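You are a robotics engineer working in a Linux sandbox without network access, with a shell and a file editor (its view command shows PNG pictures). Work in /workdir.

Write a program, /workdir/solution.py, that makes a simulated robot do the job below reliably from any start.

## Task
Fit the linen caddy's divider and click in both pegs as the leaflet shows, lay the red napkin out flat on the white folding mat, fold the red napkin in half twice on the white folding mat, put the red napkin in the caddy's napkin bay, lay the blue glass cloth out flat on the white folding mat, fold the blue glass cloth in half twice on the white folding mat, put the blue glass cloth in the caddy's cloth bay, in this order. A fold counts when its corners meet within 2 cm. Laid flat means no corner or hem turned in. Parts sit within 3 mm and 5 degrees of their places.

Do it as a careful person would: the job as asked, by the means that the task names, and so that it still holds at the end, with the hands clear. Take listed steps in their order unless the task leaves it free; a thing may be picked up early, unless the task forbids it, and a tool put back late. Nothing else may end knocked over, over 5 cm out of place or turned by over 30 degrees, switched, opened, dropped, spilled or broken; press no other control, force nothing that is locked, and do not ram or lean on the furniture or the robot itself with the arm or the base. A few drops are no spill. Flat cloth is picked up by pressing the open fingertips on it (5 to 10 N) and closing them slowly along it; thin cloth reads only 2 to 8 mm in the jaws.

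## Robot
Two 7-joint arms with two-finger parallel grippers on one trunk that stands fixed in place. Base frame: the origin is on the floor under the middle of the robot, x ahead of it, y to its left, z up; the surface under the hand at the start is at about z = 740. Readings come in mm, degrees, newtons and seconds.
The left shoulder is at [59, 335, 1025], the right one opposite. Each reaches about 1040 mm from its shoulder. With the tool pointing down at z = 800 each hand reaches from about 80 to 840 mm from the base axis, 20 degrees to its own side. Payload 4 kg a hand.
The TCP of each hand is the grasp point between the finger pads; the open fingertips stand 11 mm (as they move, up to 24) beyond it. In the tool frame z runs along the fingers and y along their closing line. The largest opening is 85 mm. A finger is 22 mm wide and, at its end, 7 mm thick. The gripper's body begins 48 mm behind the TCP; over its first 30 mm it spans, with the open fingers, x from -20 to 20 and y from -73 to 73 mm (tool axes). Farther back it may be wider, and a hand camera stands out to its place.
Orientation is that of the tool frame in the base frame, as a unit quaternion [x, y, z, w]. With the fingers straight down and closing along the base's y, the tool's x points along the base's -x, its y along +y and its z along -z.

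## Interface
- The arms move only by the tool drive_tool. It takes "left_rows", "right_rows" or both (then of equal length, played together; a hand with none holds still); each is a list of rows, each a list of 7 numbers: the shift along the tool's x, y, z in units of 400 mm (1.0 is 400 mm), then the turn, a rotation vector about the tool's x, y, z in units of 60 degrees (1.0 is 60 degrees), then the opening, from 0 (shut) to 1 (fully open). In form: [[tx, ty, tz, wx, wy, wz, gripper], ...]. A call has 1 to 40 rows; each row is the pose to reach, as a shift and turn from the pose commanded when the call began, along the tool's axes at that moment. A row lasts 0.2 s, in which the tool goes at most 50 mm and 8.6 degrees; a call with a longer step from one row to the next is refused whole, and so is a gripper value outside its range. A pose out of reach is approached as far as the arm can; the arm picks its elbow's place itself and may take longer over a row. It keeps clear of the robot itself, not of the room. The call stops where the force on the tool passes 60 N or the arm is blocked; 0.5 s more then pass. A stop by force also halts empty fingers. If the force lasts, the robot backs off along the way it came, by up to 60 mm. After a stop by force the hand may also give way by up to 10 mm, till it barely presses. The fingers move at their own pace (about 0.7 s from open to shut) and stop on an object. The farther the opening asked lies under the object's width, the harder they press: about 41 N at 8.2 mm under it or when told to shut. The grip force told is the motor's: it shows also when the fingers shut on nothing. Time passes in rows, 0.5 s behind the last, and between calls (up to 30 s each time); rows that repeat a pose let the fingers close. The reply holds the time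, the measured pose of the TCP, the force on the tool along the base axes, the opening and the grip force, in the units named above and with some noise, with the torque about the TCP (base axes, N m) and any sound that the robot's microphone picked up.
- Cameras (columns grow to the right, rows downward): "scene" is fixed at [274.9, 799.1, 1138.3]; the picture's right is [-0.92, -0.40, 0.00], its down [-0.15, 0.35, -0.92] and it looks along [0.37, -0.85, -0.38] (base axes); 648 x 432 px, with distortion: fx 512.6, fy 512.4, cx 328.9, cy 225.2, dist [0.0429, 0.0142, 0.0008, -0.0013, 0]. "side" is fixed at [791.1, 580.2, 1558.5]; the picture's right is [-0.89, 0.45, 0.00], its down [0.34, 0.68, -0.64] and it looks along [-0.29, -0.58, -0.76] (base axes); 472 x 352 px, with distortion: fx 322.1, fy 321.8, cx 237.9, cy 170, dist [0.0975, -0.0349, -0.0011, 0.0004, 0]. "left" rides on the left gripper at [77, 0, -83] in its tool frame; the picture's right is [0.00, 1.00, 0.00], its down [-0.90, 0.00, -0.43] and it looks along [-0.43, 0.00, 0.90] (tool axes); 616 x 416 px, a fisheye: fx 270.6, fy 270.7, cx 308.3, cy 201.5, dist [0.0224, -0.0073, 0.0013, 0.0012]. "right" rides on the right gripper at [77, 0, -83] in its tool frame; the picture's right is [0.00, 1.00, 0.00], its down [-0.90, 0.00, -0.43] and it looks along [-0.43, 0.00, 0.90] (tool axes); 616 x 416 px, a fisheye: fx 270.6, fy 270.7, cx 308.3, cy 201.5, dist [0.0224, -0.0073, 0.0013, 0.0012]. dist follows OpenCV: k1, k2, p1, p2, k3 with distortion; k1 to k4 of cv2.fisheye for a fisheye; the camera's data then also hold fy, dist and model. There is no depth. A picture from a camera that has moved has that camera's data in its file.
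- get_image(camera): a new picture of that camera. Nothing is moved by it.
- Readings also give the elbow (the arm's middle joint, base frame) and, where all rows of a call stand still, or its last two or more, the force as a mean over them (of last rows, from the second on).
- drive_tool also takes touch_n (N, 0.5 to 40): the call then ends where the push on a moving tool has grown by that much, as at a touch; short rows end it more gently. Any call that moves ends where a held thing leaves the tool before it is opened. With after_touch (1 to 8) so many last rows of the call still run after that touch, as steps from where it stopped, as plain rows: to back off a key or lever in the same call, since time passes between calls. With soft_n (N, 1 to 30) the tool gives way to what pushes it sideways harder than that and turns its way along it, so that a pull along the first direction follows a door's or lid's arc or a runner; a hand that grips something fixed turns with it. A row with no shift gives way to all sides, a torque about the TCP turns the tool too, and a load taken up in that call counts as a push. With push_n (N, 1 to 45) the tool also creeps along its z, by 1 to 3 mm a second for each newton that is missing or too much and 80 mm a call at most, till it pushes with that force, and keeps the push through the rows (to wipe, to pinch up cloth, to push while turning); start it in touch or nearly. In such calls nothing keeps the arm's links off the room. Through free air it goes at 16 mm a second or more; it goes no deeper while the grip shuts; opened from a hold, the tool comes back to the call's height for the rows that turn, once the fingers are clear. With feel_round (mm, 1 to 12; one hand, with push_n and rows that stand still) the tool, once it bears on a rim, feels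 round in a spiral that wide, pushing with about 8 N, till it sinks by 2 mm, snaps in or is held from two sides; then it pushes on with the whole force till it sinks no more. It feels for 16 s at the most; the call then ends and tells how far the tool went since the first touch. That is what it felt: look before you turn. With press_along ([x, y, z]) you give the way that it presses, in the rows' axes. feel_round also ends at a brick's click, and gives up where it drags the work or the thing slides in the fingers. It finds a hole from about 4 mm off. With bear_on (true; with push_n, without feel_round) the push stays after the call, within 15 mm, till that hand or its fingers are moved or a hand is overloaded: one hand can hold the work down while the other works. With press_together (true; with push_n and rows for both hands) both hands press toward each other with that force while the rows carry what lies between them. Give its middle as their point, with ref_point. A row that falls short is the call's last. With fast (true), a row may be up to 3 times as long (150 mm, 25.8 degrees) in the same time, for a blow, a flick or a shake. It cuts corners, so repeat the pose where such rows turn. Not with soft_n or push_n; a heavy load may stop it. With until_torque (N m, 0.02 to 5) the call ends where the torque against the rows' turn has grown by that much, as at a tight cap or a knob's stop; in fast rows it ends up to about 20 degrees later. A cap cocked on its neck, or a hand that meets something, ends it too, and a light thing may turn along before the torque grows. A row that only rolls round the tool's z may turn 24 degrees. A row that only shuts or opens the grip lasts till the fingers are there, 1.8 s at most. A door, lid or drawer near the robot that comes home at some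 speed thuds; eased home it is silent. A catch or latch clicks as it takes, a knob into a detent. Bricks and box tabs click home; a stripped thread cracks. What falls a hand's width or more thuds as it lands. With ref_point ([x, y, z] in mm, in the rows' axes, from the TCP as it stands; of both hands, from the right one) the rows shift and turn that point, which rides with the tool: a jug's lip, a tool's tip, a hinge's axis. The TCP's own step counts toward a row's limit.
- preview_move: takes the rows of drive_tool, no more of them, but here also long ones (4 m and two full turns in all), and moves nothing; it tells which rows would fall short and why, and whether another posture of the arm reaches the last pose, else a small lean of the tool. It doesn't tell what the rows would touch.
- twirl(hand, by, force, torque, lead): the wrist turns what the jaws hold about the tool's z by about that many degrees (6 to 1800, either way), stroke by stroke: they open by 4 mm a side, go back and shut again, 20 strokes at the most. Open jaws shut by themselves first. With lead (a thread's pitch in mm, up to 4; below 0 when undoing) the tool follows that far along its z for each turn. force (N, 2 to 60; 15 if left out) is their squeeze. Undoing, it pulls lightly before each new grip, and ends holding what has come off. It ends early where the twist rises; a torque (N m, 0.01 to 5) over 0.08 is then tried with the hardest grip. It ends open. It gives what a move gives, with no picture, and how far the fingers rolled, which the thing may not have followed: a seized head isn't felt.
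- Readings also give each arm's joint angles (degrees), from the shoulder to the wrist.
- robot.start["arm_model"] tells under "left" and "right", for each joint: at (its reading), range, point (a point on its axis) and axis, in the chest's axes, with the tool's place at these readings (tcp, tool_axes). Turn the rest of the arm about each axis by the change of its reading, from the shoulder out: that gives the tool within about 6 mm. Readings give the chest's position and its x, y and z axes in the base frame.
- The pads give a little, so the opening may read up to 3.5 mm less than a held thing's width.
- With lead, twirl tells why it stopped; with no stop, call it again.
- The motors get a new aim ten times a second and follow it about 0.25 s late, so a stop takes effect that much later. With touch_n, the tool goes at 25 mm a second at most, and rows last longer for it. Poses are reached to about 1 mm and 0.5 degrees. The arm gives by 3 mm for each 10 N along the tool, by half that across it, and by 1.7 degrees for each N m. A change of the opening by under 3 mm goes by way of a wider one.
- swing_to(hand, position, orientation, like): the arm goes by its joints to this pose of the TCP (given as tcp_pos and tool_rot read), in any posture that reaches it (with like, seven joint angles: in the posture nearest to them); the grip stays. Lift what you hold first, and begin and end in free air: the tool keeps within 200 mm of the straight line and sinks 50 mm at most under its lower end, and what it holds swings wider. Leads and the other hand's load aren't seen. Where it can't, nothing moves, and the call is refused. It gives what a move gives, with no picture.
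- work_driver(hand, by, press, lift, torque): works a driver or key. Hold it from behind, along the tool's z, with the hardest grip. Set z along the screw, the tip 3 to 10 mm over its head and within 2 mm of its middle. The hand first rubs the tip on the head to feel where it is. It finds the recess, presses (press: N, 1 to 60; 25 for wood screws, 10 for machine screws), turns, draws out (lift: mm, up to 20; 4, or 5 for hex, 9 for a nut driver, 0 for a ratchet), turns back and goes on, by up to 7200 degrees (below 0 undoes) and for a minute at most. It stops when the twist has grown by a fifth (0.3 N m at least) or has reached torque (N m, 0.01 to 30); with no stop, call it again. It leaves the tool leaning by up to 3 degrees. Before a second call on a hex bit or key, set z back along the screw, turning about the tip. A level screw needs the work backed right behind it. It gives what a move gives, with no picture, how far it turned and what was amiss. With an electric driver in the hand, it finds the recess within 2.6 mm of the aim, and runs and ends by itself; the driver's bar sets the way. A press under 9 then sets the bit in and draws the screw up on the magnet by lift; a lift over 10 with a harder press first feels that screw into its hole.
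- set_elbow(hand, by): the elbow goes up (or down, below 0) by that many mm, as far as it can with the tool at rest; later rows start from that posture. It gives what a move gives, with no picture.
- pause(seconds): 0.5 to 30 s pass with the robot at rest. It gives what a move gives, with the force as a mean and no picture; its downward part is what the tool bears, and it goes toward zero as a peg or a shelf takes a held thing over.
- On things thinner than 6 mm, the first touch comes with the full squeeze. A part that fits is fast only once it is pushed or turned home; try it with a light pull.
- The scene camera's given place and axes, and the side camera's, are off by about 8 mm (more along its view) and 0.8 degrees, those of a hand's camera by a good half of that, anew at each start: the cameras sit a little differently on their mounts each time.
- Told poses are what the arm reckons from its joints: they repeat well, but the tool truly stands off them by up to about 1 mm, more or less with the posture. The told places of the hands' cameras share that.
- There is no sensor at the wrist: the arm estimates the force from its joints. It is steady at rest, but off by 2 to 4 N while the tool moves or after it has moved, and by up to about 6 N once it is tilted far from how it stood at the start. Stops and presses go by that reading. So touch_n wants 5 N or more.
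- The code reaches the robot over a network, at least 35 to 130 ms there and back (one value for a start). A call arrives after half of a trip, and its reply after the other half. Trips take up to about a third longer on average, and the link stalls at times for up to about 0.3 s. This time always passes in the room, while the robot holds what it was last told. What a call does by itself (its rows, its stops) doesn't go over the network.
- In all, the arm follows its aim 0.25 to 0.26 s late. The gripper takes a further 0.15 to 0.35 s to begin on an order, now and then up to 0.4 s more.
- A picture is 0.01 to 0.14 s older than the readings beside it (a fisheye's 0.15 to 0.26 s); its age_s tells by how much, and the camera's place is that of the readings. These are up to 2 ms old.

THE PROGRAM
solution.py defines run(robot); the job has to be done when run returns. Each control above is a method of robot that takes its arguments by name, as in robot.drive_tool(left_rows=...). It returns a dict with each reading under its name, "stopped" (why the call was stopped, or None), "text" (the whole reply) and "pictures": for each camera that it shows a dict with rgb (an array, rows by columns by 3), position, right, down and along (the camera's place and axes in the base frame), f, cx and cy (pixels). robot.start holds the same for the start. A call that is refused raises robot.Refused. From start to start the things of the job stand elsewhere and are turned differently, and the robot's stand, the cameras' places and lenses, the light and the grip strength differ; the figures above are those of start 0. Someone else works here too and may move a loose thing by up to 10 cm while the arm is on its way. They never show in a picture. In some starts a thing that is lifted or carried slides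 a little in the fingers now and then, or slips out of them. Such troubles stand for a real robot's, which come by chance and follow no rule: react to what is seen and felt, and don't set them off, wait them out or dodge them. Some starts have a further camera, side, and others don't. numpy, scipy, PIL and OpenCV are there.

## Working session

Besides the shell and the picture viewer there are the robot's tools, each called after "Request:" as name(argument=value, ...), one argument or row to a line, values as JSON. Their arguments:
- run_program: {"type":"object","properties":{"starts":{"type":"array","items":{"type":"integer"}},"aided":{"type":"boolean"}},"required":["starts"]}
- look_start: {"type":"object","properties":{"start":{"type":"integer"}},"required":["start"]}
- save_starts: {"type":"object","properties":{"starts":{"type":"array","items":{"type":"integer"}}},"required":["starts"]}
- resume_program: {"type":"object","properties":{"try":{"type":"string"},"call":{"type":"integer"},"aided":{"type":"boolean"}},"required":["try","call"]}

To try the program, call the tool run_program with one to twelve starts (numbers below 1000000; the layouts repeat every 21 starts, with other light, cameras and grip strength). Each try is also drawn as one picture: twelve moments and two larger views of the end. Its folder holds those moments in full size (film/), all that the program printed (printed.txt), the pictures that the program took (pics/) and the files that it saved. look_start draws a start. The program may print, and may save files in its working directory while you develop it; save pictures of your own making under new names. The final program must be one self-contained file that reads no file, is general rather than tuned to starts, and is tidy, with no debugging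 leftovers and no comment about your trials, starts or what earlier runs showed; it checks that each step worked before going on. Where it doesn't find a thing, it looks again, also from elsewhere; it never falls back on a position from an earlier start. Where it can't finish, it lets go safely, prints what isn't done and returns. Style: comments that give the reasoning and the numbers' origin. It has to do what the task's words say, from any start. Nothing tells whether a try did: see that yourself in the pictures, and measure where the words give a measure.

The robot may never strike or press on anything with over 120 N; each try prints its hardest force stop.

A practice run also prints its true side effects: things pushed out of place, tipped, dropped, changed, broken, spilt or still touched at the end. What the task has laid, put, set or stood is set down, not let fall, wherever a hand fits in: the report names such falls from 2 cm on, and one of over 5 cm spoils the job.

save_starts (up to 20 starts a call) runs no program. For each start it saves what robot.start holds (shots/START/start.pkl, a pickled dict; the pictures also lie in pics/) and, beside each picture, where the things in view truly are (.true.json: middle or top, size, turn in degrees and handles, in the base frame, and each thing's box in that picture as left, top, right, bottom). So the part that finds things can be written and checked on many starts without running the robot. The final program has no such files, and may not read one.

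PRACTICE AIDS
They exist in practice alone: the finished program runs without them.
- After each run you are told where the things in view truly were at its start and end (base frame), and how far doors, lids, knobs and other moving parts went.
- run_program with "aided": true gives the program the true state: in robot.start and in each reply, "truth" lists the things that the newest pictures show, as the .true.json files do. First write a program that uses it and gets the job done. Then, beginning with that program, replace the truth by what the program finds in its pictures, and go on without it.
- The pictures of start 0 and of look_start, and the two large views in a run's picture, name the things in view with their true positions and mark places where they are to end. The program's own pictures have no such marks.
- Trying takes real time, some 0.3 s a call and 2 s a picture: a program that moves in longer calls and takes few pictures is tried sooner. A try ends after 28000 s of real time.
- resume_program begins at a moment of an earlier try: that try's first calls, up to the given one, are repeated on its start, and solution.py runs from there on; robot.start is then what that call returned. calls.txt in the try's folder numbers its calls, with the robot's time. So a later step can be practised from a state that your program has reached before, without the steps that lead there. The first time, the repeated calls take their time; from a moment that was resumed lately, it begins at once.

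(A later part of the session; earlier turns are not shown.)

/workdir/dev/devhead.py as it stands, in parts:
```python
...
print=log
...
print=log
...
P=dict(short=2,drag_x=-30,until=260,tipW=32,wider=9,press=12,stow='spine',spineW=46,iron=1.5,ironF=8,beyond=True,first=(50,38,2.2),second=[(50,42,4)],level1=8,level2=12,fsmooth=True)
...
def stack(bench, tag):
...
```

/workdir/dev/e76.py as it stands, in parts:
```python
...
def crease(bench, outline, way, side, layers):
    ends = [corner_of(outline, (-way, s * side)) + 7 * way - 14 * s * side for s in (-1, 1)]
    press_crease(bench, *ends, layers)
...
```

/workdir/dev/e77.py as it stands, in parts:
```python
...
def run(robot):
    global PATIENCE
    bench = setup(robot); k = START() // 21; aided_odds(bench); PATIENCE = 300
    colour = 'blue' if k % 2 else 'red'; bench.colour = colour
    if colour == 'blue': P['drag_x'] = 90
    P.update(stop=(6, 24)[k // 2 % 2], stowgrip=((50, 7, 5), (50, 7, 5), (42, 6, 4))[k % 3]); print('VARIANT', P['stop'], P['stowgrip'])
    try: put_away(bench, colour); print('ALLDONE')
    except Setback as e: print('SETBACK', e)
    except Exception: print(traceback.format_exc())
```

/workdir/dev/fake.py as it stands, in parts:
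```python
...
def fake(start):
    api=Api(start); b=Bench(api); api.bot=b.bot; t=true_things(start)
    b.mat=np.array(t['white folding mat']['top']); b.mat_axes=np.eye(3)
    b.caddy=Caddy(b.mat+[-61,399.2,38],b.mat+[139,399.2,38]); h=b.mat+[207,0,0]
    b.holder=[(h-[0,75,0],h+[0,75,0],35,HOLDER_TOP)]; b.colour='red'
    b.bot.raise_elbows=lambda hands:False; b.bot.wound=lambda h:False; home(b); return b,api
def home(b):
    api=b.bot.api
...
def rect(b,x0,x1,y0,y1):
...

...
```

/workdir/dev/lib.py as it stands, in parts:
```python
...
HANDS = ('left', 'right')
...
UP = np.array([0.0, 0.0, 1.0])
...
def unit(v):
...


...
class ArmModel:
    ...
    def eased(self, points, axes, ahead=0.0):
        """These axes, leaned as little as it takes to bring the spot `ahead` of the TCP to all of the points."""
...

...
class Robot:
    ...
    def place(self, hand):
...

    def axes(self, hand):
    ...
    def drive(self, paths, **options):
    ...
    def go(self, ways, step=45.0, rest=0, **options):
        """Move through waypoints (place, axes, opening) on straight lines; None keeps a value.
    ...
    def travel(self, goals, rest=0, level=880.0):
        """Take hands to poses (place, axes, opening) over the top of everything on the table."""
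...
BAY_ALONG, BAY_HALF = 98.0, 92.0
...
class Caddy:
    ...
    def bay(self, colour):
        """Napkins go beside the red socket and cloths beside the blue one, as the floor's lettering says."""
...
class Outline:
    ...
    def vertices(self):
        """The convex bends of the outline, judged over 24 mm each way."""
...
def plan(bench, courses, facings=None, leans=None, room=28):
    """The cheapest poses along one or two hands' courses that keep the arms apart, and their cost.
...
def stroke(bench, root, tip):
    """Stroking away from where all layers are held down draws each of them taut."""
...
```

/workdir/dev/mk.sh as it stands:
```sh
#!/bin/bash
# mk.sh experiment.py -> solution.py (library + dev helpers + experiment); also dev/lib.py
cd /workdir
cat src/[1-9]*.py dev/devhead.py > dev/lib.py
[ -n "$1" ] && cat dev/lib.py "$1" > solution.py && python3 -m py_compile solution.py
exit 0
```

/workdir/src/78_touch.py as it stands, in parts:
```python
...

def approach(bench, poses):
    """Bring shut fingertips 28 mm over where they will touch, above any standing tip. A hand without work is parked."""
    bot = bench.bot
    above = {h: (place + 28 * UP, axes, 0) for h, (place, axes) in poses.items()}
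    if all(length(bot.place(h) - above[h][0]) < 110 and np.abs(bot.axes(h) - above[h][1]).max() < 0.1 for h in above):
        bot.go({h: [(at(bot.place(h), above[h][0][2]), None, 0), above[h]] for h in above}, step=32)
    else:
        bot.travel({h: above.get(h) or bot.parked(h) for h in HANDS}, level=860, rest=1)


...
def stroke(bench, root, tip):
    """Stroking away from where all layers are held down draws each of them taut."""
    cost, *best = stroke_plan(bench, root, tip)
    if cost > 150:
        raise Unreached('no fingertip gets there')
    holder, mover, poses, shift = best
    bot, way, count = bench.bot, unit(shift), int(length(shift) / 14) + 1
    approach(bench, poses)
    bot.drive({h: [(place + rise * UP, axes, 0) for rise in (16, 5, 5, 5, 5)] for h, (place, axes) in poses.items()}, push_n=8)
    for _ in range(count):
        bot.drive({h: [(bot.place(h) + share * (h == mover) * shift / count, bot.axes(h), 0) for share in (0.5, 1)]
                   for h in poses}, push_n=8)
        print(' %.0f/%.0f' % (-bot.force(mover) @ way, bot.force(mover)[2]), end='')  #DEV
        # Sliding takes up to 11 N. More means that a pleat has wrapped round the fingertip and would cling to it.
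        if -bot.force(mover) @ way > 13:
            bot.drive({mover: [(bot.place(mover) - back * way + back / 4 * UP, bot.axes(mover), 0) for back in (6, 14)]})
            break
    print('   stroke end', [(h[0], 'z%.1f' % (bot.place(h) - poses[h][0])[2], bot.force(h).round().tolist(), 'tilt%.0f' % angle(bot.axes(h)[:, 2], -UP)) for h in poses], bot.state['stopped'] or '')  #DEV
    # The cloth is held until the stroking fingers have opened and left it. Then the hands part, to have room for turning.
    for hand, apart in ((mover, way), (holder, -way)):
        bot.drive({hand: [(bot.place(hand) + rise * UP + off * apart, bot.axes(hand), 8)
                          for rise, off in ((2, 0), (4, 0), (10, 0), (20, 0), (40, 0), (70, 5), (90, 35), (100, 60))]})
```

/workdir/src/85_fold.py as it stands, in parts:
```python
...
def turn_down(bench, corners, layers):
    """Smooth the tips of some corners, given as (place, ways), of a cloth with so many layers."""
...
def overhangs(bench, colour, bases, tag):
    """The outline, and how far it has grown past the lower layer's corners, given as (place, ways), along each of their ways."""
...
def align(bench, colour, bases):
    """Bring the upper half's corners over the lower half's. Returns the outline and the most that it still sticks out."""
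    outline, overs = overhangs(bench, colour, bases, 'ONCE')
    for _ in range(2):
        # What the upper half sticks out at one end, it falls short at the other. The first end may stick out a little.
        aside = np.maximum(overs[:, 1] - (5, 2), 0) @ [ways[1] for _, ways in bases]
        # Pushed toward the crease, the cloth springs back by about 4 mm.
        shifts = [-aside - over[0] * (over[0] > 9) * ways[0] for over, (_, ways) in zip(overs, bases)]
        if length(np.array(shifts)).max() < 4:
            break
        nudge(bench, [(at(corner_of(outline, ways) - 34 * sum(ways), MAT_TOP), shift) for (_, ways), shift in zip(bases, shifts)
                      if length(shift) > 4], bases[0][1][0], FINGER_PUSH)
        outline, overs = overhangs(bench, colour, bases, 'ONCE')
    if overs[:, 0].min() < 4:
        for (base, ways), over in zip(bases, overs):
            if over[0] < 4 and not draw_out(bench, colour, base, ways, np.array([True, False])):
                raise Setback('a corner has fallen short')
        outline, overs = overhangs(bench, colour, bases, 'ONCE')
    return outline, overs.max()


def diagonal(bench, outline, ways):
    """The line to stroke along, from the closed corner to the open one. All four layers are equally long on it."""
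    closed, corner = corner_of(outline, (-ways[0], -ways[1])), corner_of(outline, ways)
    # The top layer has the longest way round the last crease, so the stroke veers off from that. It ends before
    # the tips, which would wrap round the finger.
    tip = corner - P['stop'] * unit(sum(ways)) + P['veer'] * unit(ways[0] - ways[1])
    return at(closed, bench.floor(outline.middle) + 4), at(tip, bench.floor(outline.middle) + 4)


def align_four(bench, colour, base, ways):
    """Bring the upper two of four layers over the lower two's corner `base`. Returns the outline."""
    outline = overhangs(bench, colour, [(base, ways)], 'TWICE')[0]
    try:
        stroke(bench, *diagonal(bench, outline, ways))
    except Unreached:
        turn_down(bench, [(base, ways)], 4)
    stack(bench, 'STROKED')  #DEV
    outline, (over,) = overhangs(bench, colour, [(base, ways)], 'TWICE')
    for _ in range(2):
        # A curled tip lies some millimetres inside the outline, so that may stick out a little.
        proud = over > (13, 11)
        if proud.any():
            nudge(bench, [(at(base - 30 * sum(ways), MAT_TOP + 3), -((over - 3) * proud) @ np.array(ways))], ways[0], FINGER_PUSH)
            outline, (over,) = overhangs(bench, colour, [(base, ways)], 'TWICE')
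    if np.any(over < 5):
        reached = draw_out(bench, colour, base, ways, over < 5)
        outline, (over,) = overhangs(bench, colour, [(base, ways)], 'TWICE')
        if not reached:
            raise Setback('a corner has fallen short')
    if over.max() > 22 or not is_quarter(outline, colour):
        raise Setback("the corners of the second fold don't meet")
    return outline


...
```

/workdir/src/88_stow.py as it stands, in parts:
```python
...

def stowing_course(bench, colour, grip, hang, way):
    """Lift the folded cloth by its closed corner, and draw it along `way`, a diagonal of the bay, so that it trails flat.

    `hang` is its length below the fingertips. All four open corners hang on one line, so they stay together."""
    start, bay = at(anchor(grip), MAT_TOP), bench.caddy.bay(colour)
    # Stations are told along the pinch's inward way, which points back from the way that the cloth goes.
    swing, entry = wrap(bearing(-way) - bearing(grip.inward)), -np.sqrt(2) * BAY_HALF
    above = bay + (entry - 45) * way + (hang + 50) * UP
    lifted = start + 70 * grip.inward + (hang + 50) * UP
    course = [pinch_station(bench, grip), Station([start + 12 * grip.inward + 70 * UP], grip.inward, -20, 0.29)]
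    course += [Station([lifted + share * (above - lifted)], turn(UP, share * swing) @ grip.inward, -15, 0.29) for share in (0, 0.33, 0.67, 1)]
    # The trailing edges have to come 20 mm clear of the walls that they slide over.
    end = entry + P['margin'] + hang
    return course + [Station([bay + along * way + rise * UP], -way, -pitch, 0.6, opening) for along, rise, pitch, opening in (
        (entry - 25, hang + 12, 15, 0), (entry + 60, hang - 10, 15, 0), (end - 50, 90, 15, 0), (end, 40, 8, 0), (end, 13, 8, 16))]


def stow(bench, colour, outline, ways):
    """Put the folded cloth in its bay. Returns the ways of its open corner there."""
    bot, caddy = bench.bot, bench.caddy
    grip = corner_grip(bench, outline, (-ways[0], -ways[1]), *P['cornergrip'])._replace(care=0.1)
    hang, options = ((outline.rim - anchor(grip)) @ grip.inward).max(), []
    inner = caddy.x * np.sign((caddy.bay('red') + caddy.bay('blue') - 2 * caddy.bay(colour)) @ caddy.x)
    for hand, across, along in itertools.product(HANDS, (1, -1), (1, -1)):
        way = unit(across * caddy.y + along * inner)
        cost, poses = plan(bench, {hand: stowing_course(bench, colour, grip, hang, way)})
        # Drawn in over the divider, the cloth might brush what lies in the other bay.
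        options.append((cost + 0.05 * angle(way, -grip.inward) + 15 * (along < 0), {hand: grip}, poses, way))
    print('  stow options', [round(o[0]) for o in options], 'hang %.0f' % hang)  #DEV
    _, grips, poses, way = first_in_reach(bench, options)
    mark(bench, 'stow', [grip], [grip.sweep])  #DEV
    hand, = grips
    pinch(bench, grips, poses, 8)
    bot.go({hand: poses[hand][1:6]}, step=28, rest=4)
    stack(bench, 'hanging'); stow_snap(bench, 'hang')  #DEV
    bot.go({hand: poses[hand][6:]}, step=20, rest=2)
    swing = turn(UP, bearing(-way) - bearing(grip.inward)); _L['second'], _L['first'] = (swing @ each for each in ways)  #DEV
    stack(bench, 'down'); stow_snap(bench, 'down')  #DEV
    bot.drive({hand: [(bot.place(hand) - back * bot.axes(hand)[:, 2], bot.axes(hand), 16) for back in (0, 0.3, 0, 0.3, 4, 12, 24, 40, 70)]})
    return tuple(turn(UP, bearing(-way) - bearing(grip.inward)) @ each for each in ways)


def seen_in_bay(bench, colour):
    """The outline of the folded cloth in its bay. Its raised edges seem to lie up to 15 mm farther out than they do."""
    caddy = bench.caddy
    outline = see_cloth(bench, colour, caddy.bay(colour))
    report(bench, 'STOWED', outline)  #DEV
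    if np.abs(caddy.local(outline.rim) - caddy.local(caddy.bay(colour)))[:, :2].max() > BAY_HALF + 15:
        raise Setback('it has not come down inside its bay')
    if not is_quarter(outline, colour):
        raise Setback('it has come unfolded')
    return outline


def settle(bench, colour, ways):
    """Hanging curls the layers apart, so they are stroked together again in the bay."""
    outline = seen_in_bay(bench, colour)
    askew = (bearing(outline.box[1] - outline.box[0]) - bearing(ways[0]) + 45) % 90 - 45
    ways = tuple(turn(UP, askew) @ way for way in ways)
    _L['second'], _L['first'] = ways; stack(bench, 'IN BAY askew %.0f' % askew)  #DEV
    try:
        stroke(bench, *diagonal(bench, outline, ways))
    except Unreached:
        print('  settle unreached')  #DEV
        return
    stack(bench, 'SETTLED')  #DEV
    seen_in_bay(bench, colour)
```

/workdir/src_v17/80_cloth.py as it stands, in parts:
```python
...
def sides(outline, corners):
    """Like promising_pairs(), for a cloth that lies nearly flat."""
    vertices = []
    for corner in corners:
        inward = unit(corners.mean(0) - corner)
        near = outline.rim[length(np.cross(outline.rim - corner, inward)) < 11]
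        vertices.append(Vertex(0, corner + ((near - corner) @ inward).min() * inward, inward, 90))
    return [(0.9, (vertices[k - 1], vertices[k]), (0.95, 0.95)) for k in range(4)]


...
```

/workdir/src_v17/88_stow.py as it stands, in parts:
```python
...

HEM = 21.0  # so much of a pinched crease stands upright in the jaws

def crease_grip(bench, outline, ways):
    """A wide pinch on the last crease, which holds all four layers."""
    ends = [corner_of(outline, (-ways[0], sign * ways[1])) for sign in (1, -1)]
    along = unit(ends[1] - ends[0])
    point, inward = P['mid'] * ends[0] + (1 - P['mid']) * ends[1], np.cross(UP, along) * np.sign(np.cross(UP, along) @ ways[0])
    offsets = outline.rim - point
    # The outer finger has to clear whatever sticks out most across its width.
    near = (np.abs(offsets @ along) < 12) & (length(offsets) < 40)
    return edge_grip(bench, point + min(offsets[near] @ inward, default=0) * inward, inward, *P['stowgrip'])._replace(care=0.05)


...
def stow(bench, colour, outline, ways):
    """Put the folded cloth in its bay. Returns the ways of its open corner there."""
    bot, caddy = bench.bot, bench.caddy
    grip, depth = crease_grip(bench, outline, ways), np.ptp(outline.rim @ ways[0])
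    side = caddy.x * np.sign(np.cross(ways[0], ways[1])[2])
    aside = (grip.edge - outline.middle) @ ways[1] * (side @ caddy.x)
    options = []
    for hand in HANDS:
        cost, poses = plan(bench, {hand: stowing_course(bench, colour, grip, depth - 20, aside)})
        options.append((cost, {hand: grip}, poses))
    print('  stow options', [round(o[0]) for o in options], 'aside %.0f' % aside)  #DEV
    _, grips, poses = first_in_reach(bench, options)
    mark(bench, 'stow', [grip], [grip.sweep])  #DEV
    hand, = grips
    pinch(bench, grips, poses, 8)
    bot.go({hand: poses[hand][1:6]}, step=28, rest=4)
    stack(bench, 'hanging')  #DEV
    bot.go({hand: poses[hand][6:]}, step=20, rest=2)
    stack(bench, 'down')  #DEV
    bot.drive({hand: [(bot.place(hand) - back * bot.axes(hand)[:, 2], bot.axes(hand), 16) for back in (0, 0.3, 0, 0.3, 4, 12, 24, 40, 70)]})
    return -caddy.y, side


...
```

View /workdir/view/a.png

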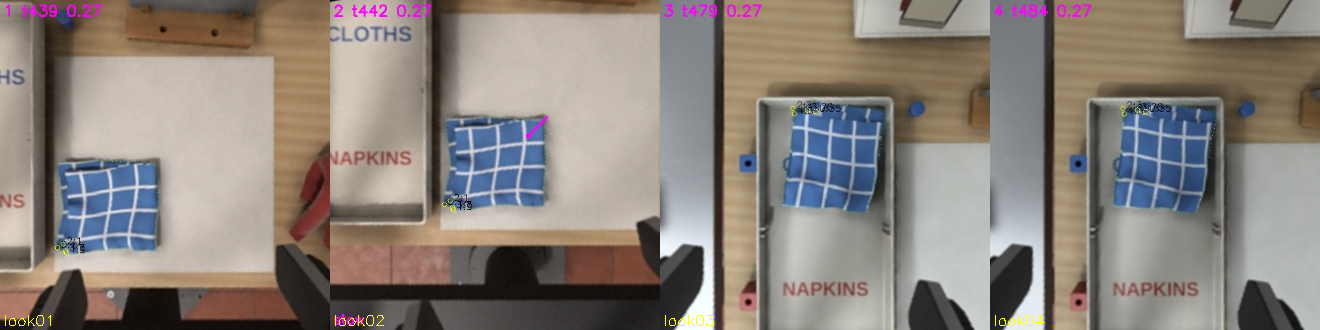

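```bash
cd /workdir; for s in 3549 3685 3775; do echo "== $s"; grep -v "CHECKPOINT\|^   q \|ways\|share\|elbow\| draw \|TRUTH  t\|nudge end\|smoothed\|mount\|caddy seen\|sockets\|empty" runs/077_start$s/log.txt | sed 's/^ *//; s/, /,/g; s/ *[0-9]*:-\?[0-9.]*([0-9. ]*)//g' | cut -c1-120 | tail -32; done; python3 dev/sheet.py 220 7 '077*3549/look*.jpg' '077*3685/look*.jpg' '077*3775/look*.jpg'
```

```text
== 3549
pinched [('l','W32','lean0',2.5),('r','W52','lean0',2.8)]  l:c2[-7,0,1] r:c1[14,0,14]
  TRUTH hanging span 257 t=168 [[-7,-174,72],[0,-148,331],[0,135,322],[-12,119,65]] open 0.07 top 340 d [260,284,257,294
lay: held 23 [17.3 22.7] beyond True cost 15 flip True
TRUTH down  l:c2[-6,0,0] r:c1[13,-1,15] t=177 [[-119,-194,8],[134,-161,20],[134,110,9],[-120,114,5]] open 0.97 top 20 d 
LOOK 4 blue area 1.02 box [277.9 313.8] whole True
flat? gaps [ 0.9  1.4 10.6  0.4] waves 9 short 1 area 1.02
DEFECTS  c0NR(in -4 side -4 z 9 gap 1) c1FR(in 13 side -9 z 9 gap 11) c2FL(in 1 side -3 z 9 gap 0) c3NL(in -1 side 0 z 5
square_up [[-3,36],[-2,28],[5,26],[-1,33]]
nudged [[-1,33],[-3,36]] -> [[-7,32,1],[-7,24,3],[-1,25,1],[-1,33,0]]
LOOK 5 blue area 1.03 box [317.8 280.5] whole True
flat? gaps [ 0.4 10.4  1.5  1. ] waves 11 short -3 area 1.03
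DEFECTS  c0NR(in -1 side -2 z 10 gap 0) c1FR(in 12 side -9 z 12 gap 10) c2FL(in 3 side -2 z 10 gap 1) c3NL(in -1 side -1
square_up [[2,-1],[9,2],[-5,6],[-6,2]]
LOOK 6 blue area 1.03 box [318.1 280.4] whole True
flat? gaps [ 0.7 12.8  2.4  0.8] waves 10 short 2 area 1.03
DEFECTS  c0NR(in -2 side -1 z 9 gap 1) c1FR(in 11 side 1 z 1 gap 13) c2FL(in -2 side 0 z 7 gap 2) c3NL(in -1 side -1 z 4
square_up [[2,-1],[4,-1],[-3,8],[-3,2]]
LOOK 7 blue area 1.03 box [317.4 280.4] whole True
flat? gaps [ 0.3 12.4  2.7  0.6] waves 11 short 2 area 1.03
DEFECTS  c0NR(in -2 side -1 z 9 gap 0) c1FR(in 10 side 2 z 1 gap 12) c2FL(in -2 side 1 z 7 gap 3) c3NL(in -2 side -1 z 4
square_up [[2,-1],[4,-2],[-3,7],[-3,2]]
LOOK 8 blue area 1.03 box [318.4 279.9] whole True
flat? gaps [ 0.5 12.1  2.8  1. ] waves 11 short 3 area 1.03
DEFECTS  c0NR(in -1 side -1 z 9 gap 1) c1FR(in 10 side 2 z 1 gap 12) c2FL(in -3 side -0 z 7 gap 3) c3NL(in -3 side -2 z 
square_up [[2,0],[4,-1],[-2,9],[-4,3]]
MOVE pair 0.89 cost 48 [0.95,0.95] [('c2',0,0,'z7'),('c3',-2,-1,'z4')]
pinched [('l','W32','lean0',1.2),('r','W32','lean7',0.8)]  l:c2[-1,0,1] r:c3[2,0,2]
pinched [('r','W41','lean8',1.5)]  r:c3[9,1,5]
Laying out the blue cloth: it slid from the fingers.
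LOOK 9 blue area 0.37 box [136.1 343.5] whole True
The blue cloth needs doing again: the blue cloth won't lie flat.
SETBACK too many tries have failed
== 3685
LOOK 7 blue area 1.04 box [348.5 279.4] whole True
flat? gaps [ 3.4 37.5  1.4  3.5] waves 32 short -6 area 1.04
DEFECTS  c0FL(in -3 side -9 z 9 gap 1) c1NL(in -0 side 1 z 1 gap 3) c2NR(in 0 side 5 z 1 gap 3) c3FR(in 41 side -21 z 7 
square_up [[-1,0],[7,29],[-4,0],[-2,0]]
LOOK 8 blue area 1.05 box [345.5 280.4] whole True
flat? gaps [ 1.  37.4  0.7  0.5] waves 32 short -4 area 1.05
DEFECTS  c0FL(in -4 side -3 z 1 gap 1) c1NL(in -3 side 2 z 1 gap 1) c2NR(in -4 side 2 z 1 gap 1) c3FR(in 41 side -21 z 7
square_up [[-1,-3],[6,29],[-4,-3],[-1,-1]]
LOOK 9 blue area 1.04 box [345.5 280.3] whole True
flat? gaps [ 1.5 37.3  1.8  1. ] waves 32 short -4 area 1.04
DEFECTS  c0FL(in -4 side -3 z 1 gap 2) c1NL(in -3 side 2 z 1 gap 1) c2NR(in -4 side 2 z 1 gap 2) c3FR(in 40 side -21 z 7
square_up [[-1,-4],[6,29],[-4,-4],[-1,-1]]
LOOK 10 blue area 1.04 box [345.5 280.4] whole True
flat? gaps [ 1.4 37.4  0.6  0.5] waves 32 short -3 area 1.04
DEFECTS  c0FL(in -4 side -2 z 1 gap 1) c1NL(in -3 side 2 z 1 gap 0) c2NR(in -4 side 1 z 1 gap 1) c3FR(in 40 side -21 z 7
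square_up [[-1,-4],[6,29],[-4,-4],[-1,-1]]
nudged [[-1,-1],[-1,-4]] -> [[0,0,0],[0,0,0],[0,0,0],[0,0,0]]
LOOK 11 blue area 1.05 box [345.5 280.4] whole True
flat? gaps [ 1.1 37.3  0.8  0.6] waves 32 short -6 area 1.05
DEFECTS  c0FL(in -4 side -2 z 1 gap 1) c1NL(in -3 side 1 z 1 gap 1) c2NR(in -3 side 3 z 1 gap 1) c3FR(in 41 side -21 z 7
square_up [[-1,-2],[6,29],[-4,-4],[-1,-1]]
nudged [[-1,-1],[-1,-2]] -> [[0,0,0],[0,0,0],[0,0,0],[0,0,0]]
LOOK 12 blue area 1.04 box [345.3 279.9] whole True
flat? gaps [ 0.4 36.7  1.9  0.6] waves 32 short -5 area 1.04
DEFECTS  c0FL(in -4 side -3 z 1 gap 2) c1NL(in -3 side 2 z 1 gap 1) c2NR(in -3 side 2 z 1 gap 0) c3FR(in 40 side -21 z 7
square_up [[-1,-3],[6,28],[-4,-4],[-1,0]]
MOVE pair 0.90 cost 40 [0.95,0.95] [('c1',-3,2,'z1'),('c2',-2,2,'z1')]
pinched [('l','W32','lean-7',1.9),('r','W32','lean0',1.5)]  l:c1[-2,1,-4] r:c2[3,0,1]
Laying out the blue cloth: it slid from the fingers.
LOOK 13 blue area 0.44 box [158.6 355.2] whole True
The blue cloth needs doing again: the blue cloth won't lie flat.
SETBACK too many tries have failed
== 3775
TRUTH hanging span 190 t=137 [[94,0,100],[0,-94,335],[66,34,114],[1,98,333]] open 0.25 top 339 d [270,264,237,269,46,193
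lay: held 13 [59.8 99.8] beyond False cost 13 flip False
TRUTH down  l:c3[1,-1,8] r:c1[6,0,8] t=145 [[-17,0,1],[134,-93,14],[-46,34,1],[132,97,15]] open 0.33 top 51 d [178,222,1
LOOK 3 blue area 0.34 box [216.6 215.8] whole True
MOVE pair 0.54 cost 28 [0.5,0.95] [('c2',23,0,'z1'),('c1',4,-10,'z6')]
pinched [('l','W52','lean0',8.4),('r','W32','lean0',0.0)]  l:c2[-1,-2,2] l:c0[35,-17,-14] r:c1[-13,-25,-10]
pinched [('r','W41','lean0',2.7)]  r:c1[-10,1,7]
Laying out the blue cloth: it slid from the fingers.
LOOK 4 blue area 0.45 box [178.2 325. ] whole True
MOVE pair 0.72 cost 25 [0.45,0.95] [('c3',67,64,'z7'),('c1',0,13,'z10')]
pinched [('l','W52','lean-3',2.7),('r','W32','lean0',3.0)]  l:c3[-62,-27,-7] r:c1[-4,1,22]
  TRUTH hanging span 330 t=236 [[-2,-38,117],[0,-176,344],[5,69,241],[10,204,258]] open 0.13 top 353 d [265,266,136,281,
lay: held 28 [95.6 55.6] beyond False cost 17 flip True
TRUTH down  l:c3[-64,22,-9] r:c1[-1,1,21] t=244 [[-78,-101,1],[134,-218,28],[37,24,1],[66,143,6]] open 0.59 top 32 d [24
LOOK 5 blue area 0.64 box [295.9 260.1] whole True
MOVE pair 0.95 cost 20 [0.95,0.95] [('c0',-3,0,'z1'),('c1',5,-11,'z3')]
pinched [('l','W32','lean0',1.9),('r','W32','lean0',3.0)]  l:c0[0,0,0] r:c1[16,-1,6]
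  TRUTH hanging span 246 t=277 [[0,125,325],[0,-140,324],[-40,-142,80],[7,87,40]] open 0.09 top 337 d [266,247,238,287,3
lay: held 22 [ 5. 35.] beyond True cost 23 flip True
TRUTH down  l:c0[0,0,0] r:c1[13,1,6] t=286 [[139,95,9],[131,-158,14],[-102,-202,-1],[-141,59,8]] open 0.9 top 19 d [254,
LOOK 6 blue area 0.98 box [315.9 271.5] whole False
LOOK 7 blue area 0.98 box [315.3 271.7] whole True
flat? gaps [8.6 2.3 1.2 2.9] waves 17 short 30 area 0.98
DEFECTS  c0FL(in 5 side 1 z 12 gap 3) c1FR(in 19 side 22 z 19 gap 1) c2NR(in -2 side 1 z -1 gap 2) c3NL(in 7 side -1 z 8
square_up [[-7,51],[-50,40],[-9,-6],[-3,13]]
nudged [[-7,51]] -> [[-1,7,0],[-24,11,0],[-27,30,2],[-3,38,0]]
nudged [[-50,40]] -> [[1,-6,-2],[-15,1,14],[-23,53,0],[0,0,0]]
LOOK 8 blue area 0.90 box [275.  304.7] whole False
LOOK 9 blue area 0.91 box [275.2 304.2] whole True
flat? gaps [4.7 1.8 2.2 8.6] waves 15 short 46 area 0.91
The blue cloth needs doing again: the blue cloth won't lie flat.
SETBACK too many tries have failed
```

View /workdir/view/a.png

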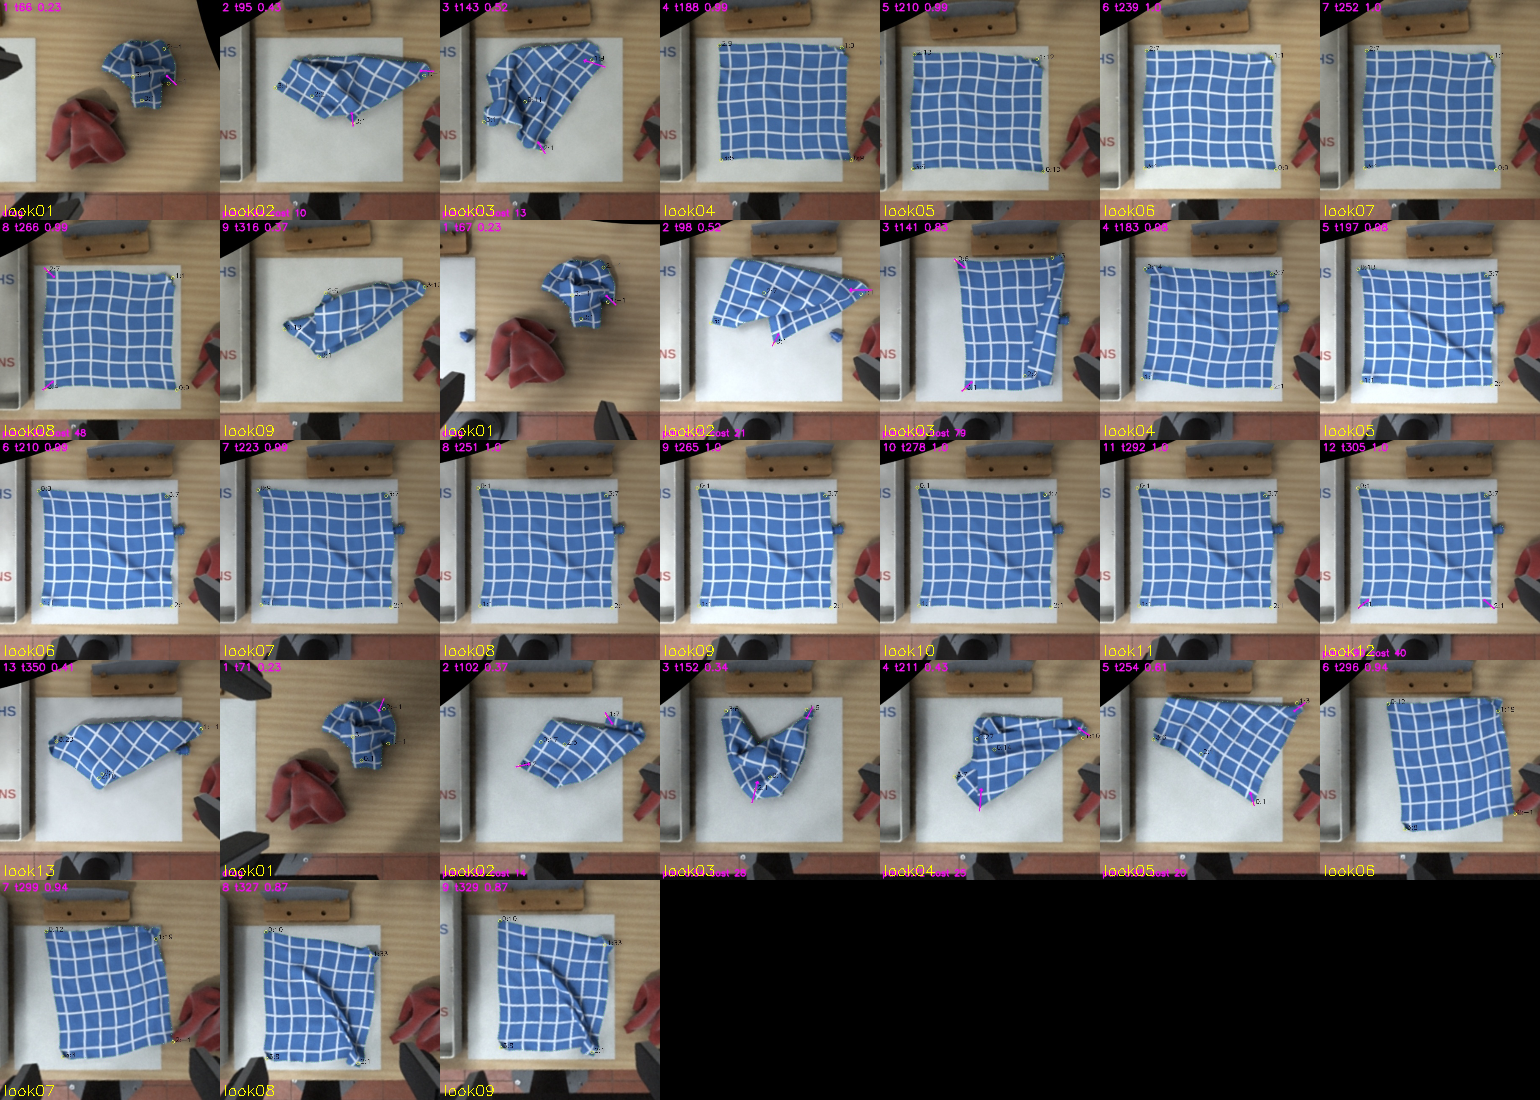

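```bash
cd /workdir; python3 - <<'E'
s=open('src/80_cloth.py').read()
s=s.replace("""    return [(0.9, (vertices[k - 1], vertices[k]), (0.95, 0.95)) for k in range(4)]""",
"""    # A flat tip is thin and slides out of the narrowest pinch, so it is rated a little below certain.
    return [(0.9, (vertices[k - 1], vertices[k]), (0.85, 0.85)) for k in range(4)]""")
open('src/80_cloth.py','w').write(s)
s=open('src/85_fold.py').read()
s=s.replace("""        # What the upper half sticks out at one end, it falls short at the other. The first end may stick out a little.
        aside = np.maximum(overs[:, 1] - (5, 2), 0) @ [ways[1] for _, ways in bases]
""","""        # What the upper half sticks out at one end, it falls short at the other. It is wanted 5 mm toward
        # the first end, since it gains that much at the other on the inside of the second crease.
        excess = overs[0, 1] - overs[1, 1] - 5
        aside = excess * (abs(excess) > 6) * bases[0][1][1]
""")
s=s.replace("""    if overs[:, 0].min() < 4:
        for (base, ways), over in zip(bases, overs):
            if over[0] < 4 and""","""    if overs[:, 0].min() < 3:
        for (base, ways), over in zip(bases, overs):
            if over[0] < 3 and""")
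s=s.replace("def diagonal(bench, outline, ways):","def diagonal(bench, outline, ways, veer):").replace("P['veer'] * unit(","veer * unit(")
s=s.replace("""    outline = overhangs(bench, colour, [(base, ways)], 'TWICE')[0]
    try:
        stroke(bench, *diagonal(bench, outline, ways))
    except Unreached:
        turn_down(bench, [(base, ways)], 4)
    stack(bench, 'STROKED')  #DEV
    outline, (over,) = overhangs(bench, colour, [(base, ways)], 'TWICE')
""","""    outline, veer = overhangs(bench, colour, [(base, ways)], 'TWICE')[0], P['veer']
    for _ in range(2):
        try:
            stroke(bench, *diagonal(bench, outline, ways, veer))
        except Unreached:
            turn_down(bench, [(base, ways)], 4)
        outline, (over,) = overhangs(bench, colour, [(base, ways)], 'TWICE')
        veer = np.clip(P['veer'] + 0.7 * (over[1] - over[0]), -5, 25)
""")
open('src/85_fold.py','w').write(s)
s=open('src/88_stow.py').read()
s=s.replace("""    try:
        stroke(bench, *diagonal(bench, outline, ways))
""","""    caddy, (root, tip) = bench.caddy, diagonal(bench, outline, ways, P['veer'])
    # The fingers need 30 mm to the walls.
    for axis in (caddy.x, caddy.y):
        along = (tip - caddy.bay(colour)) @ axis
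        tip = tip - np.sign(along) * max(abs(along) + 30 - BAY_HALF, 0) * axis
    try:
        stroke(bench, root, tip)
""")
s=s.replace("""    for hand, across, along in itertools.product(HANDS, (1, -1), (1, -1)):
        way = unit(across * caddy.y + along * inner)
        cost, poses = plan(bench, {hand: stowing_course(bench, colour, grip, hang, way)})
""","""    for hand, facing, across, along in itertools.product(HANDS, (1, -1), (1, -1), (1, -1)):
        way = unit(across * caddy.y + along * inner)
        cost, poses = plan(bench, {hand: stowing_course(bench, colour, grip, hang, way)}, {hand: (facing,)})
""")
open('src/88_stow.py','w').write(s)
c=open('dev/stow_crease2.py').read(); c=c[c.index('HEM = 21.0'):c.index('def seen_in_bay')].replace('stowing_course','crease_course').replace('def stow(','def stow_crease(')
c=c.replace("""    for hand in HANDS:
        cost, poses = plan(bench, {hand: crease_course(bench, colour, grip, depth - 20, aside)})""","""    for hand, facing in itertools.product(HANDS, (1, -1)):
        cost, poses = plan(bench, {hand: crease_course(bench, colour, grip, depth - 20, aside)}, {hand: (facing,)})""").replace("care=0.05","care=0.2")
e=open('dev/e77.py').read()
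e=e.replace("    P.update(stop=(6, 24)[k // 2 % 2], stowgrip=((50, 7, 5), (50, 7, 5), (42, 6, 4))[k % 3]); print('VARIANT', P['stop'], P['stowgrip'])\n",
"    if k // 2 % 2: globals()['stow'] = stow_crease\n    print('VARIANT', stow.__name__)\n")
open('dev/e80.py','w').write(c+e)
E
echo "P.update(margin=45, first=(((40, 3.2), (40, 3.2)), (6, 6), (-10, 7)))" >> dev/devhead.py
cat dev/setup_part.py dev/e80.py > dev/_e.py; dev/mk.sh dev/_e.py; cd dev; cat > f18.py <<'E'
from fake import *
b,api=fake(3); x,y=np.eye(3)[:2]
o=rect(b,-149,7,-160,-4); ways=(-y,-x); home(b)
lib.stroke(b,*lib.diagonal(b,o,ways,8)); print(api.worst)
for col in ('red','blue'):
    for sx in (1,-1):
        c=b.caddy.bay(col)-b.mat; o=rect(b,c[0]-78,c[0]+85,c[1]-70,c[1]+90); home(b); lib.see_cloth=lambda *a:o; lib.report=lambda *a:0
        try: lib.settle(b,col,(-y,sx*x)); print(' bay',col,api.worst)
        except Setback as e: print(e,api.worst)
E
timeout 100 python3 f18.py 2>&1 | cut -c1-200; python3 -c "
print([21*k+l for k,l in zip(range(181,193),(0,3,8,1,14,19,4,7,10,13,16,5))])"
```

```text
   stroke options [4, 17, 4, 17] ['left']
 0/0 0/0 0/0 0/0 0/0 0/0 0/0 0/0   stroke end [('l', 'z5.0', [0.0, 0.0, 0.0], 'tilt35'), ('r', 'z5.0', [0.0, 0.0, 0.0], 'tilt12')] 
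(np.float64(16.06509538929836), np.float64(-5.763901631605229))
   stroke options [] []
  settle unreached
 bay red (1000000000.0, 1000000000.0)
   stroke options [47, 71, 49, 68, 77, 57, 77] ['left']
 0/0 0/0 0/0 0/0 0/0 0/0   stroke end [('l', 'z5.0', [0.0, 0.0, 0.0], 'tilt26'), ('r', 'z5.0', [0.0, 0.0, 0.0], 'tilt4')] 
 bay red (np.float64(33.70989818077419), np.float64(-16.64289937970419))
   stroke options [63, 49, 55, 78, 77] ['left']
 0/0 0/0 0/0 0/0 0/0 0/0   stroke end [('l', 'z5.0', [0.0, 0.0, 0.0], 'tilt31'), ('r', 'z5.0', [0.0, 0.0, 0.0], 'tilt19')] 
 bay blue (np.float64(5.072060722326), np.float64(12.828850105753531))
   stroke options [78, 80, 82, 78, 88, 88] ['left']
 0/0 0/0 0/0 0/0 0/0 0/0   stroke end [('l', 'z5.0', [0.0, 0.0, 0.0], 'tilt31'), ('r', 'z5.0', [0.0, 0.0, 0.0], 'tilt11')] 
   slack -33 left 7 8 [669. 343. 879.] 47 [-21. -23.] ['<module>:8', 'settle:2561', 'stroke:1475'] [-10.  80.   0.   2. -21. 117. -44.]
 bay blue (np.float64(-33.45096274792219), np.float64(15.002315565805787))
[3801, 3825, 3851, 3865, 3899, 3925, 3931, 3955, 3979, 4003, 4027, 4037]
```

```bash
cd /workdir; python3 - <<'E'
s=open('src/78_touch.py').read()
s=s.replace("""    approach(bench, poses)
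    bot.drive({h: [(place + rise * UP, axes, 0) for rise in (16, 5, 5, 5, 5)]""","""    apart = {mover: way, holder: -way}
    # The hands turn into their poses, and out of them, 120 mm farther apart.
    bot.travel({h: (place + 100 * UP + 60 * apart[h], axes, 0) for h, (place, axes) in poses.items()}, level=860)
    bot.go({h: [(place + rise * UP, axes, 0) for rise in (65, 28)] for h, (place, axes) in poses.items()}, step=30, rest=1)
    bot.drive({h: [(place + rise * UP, axes, 0) for rise in (16, 5, 5, 5, 5)]""")
s=s.replace("""    # The cloth is held until the stroking fingers have opened and left it. Then the hands part, to have room for turning.
    for hand, apart in ((mover, way), (holder, -way)):
        bot.drive({hand: [(bot.place(hand) + rise * UP + off * apart, bot.axes(hand), 8)
                          for rise, off in ((2, 0), (4, 0), (10, 0), (20, 0), (40, 0), (70, 5), (90, 35), (100, 60))]})
""","""    # The cloth is held until the stroking fingers have opened and left it.
    for hand in (mover, holder):
        bot.drive({hand: [(bot.place(hand) + rise * UP + off * apart[hand], bot.axes(hand), 8)
                          for rise, off in ((2, 0), (4, 0), (10, 0), (20, 0), (40, 0), (65, 5), (75, 35), (80, 60))]})
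""")
open('src/78_touch.py','w').write(s)
E
cat dev/setup_part.py dev/e80.py > dev/_e.py; dev/mk.sh dev/_e.py; cd dev; timeout 100 python3 f18.py 2>&1 | grep -v "stroke end" | cut -c1-200; grep -n "worst" -B3 -A6 fake.py | head -50
```

```text
   stroke options [4, 17, 4, 17] ['left']
(np.float64(16.06509538929836), np.float64(-5.763901631604959))
   stroke options [] []
  settle unreached
 bay red (1000000000.0, 1000000000.0)
   stroke options [47, 71, 49, 68, 77, 57, 77] ['left']
 bay red (np.float64(33.70989818098687), np.float64(-16.64289937970445))
   stroke options [63, 49, 55, 78, 77] ['left']
 bay blue (np.float64(4.812018197727298), np.float64(12.828850105753531))
   stroke options [78, 80, 82, 78, 88, 88] ['left']
   slack -32 left 16 17 [669. 343. 874.] 47 [-21. -23.] ['stroke:1464', 'travel:442', 'go:392'] [-10.  80.   0.   2. -21. 117. -44.]
   slack -10 right 2 6 [577. 254. 838.] 137 [ 4. 10.] ['settle:2564', 'stroke:1465', 'go:392'] [47. 79.  0.  4. -4. 87. 90.]
   slack -29 left 7 8 [669. 343. 859.] 47 [-21. -23.] ['<module>:8', 'settle:2564', 'stroke:1478'] [-10.  81.   0.   3. -21. 117. -43.]
 bay blue (np.float64(-32.38255264210491), np.float64(15.002315565805787))
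8-class Api:
9-    Refused=KeyError
10-    def __init__(s,start):
11:        s.start=pickle.load(open('/workdir/shots/%d/start.pkl'%start,'rb')); s.st=dict(s.start); s.worst=(1e9,1e9); s.bot=None
12-    def drive_tool(s,left_rows=None,right_rows=None,**k):
13-        P={}
14-        for h,rows in (('left',left_rows),('right',right_rows)):
15-            p,R=np.array(s.st[h+'_tcp_pos']),Rotation.from_quat(s.st[h+'_tool_rot']).as_matrix()
16-            if rows is None: P[h]=[(p,R)]*40; continue
17-            P[h]=[(p+R@np.array(r[:3])*400,R@Rotation.from_rotvec(np.radians(np.array(r[3:6])*60)).as_matrix()) for r in rows]
--
21-            import traceback
22-            h,k=min(((h,k) for h in P for k in range(len(P[h]))),key=lambda a:s.bot.arm[a[0]].slack(*P[a[0]][a[1]]))
23-            y,l=yaw_and_lean(P[h][k][1]); print('   slack',round(sl),h,k,len(P[h]),P[h][k][0].round(),round(y),l[:2].round(),[f.name+':%d'%f.lineno for f in traceback.extract_stack()[-5:-2]],s.bot.arm[h].posture(*P[h][k]).round())
24:        s.worst=(min(s.worst[0],sl),min(s.worst[1],g)); s.st['time_s']+=0.5+0.2*len(left_rows or right_rows)
25-        return dict(s.st,stopped=None)
26-    def preview_move(s,**k): return dict(text='every row is in reach')
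27-    def pause(s,seconds): return dict(s.st,stopped=None)
28-def fake(start):
29-    api=Api(start); b=Bench(api); api.bot=b.bot; t=true_things(start)
30-    b.mat=np.array(t['white folding mat']['top']); b.mat_axes=np.eye(3)
--
35-    api=b.bot.api
36-    for h,pose in (('left',b.bot.parked('left')),('right',b.bot.viewing('right',b.mat,330))):
37-        api.st[h+'_tcp_pos']=pose[0].tolist(); api.st[h+'_tool_rot']=Rotation.from_matrix(pose[1]).as_quat().tolist()
38:    b.bot.state.update(api.st); api.worst=(1e9,1e9)
39-def rect(b,x0,x1,y0,y1):
40-    c=[b.on_mat(*p,744) for p in ((x0,y0),(x1,y0),(x1,y1),(x0,y1))]
41-    return Outline(np.concatenate([np.linspace(c[k-1],c[k],100,endpoint=False) for k in range(4)]),True)
42-
43-lib.mark=lambda *a:print('MOVE',a[1])
44-lib.stretch=lambda b,l:length(b.bot.tips('left')-b.bot.tips('right'))
```

```bash
cd /workdir; python3 - <<'E'
s=open('src/78_touch.py').read()
s=s.replace("""    bot.travel({h: (place + 100 * UP + 60 * apart[h], axes, 0) for h, (place, axes) in poses.items()}, level=860)
""","""    above = {h: poses[h][0] + 80 * UP + 60 * apart[h] for h in poses}
    bot.travel({h: (above[h], bot.arm[h].eased([above[h]], poses[h][1]), 0) for h in poses}, level=860)
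""").replace("for rise in (65, 28)]","for rise in (55, 28)]")
open('src/78_touch.py','w').write(s)
E
cat dev/setup_part.py dev/e80.py > dev/_e.py; dev/mk.sh dev/_e.py; cd dev; timeout 100 python3 f18.py 2>&1 | grep -v "stroke end" | cut -c1-200 | tail -4
```

```text
 bay blue (np.float64(6.237911780880381), np.float64(12.828850105753531))
   stroke options [78, 80, 82, 78, 88, 88] ['left']
   slack -29 left 7 8 [669. 343. 859.] 47 [-21. -23.] ['<module>:8', 'settle:2565', 'stroke:1479'] [-10.  81.   0.   3. -21. 117. -43.]
 bay blue (np.float64(-29.16034641980505), np.float64(15.002315565805787))
```

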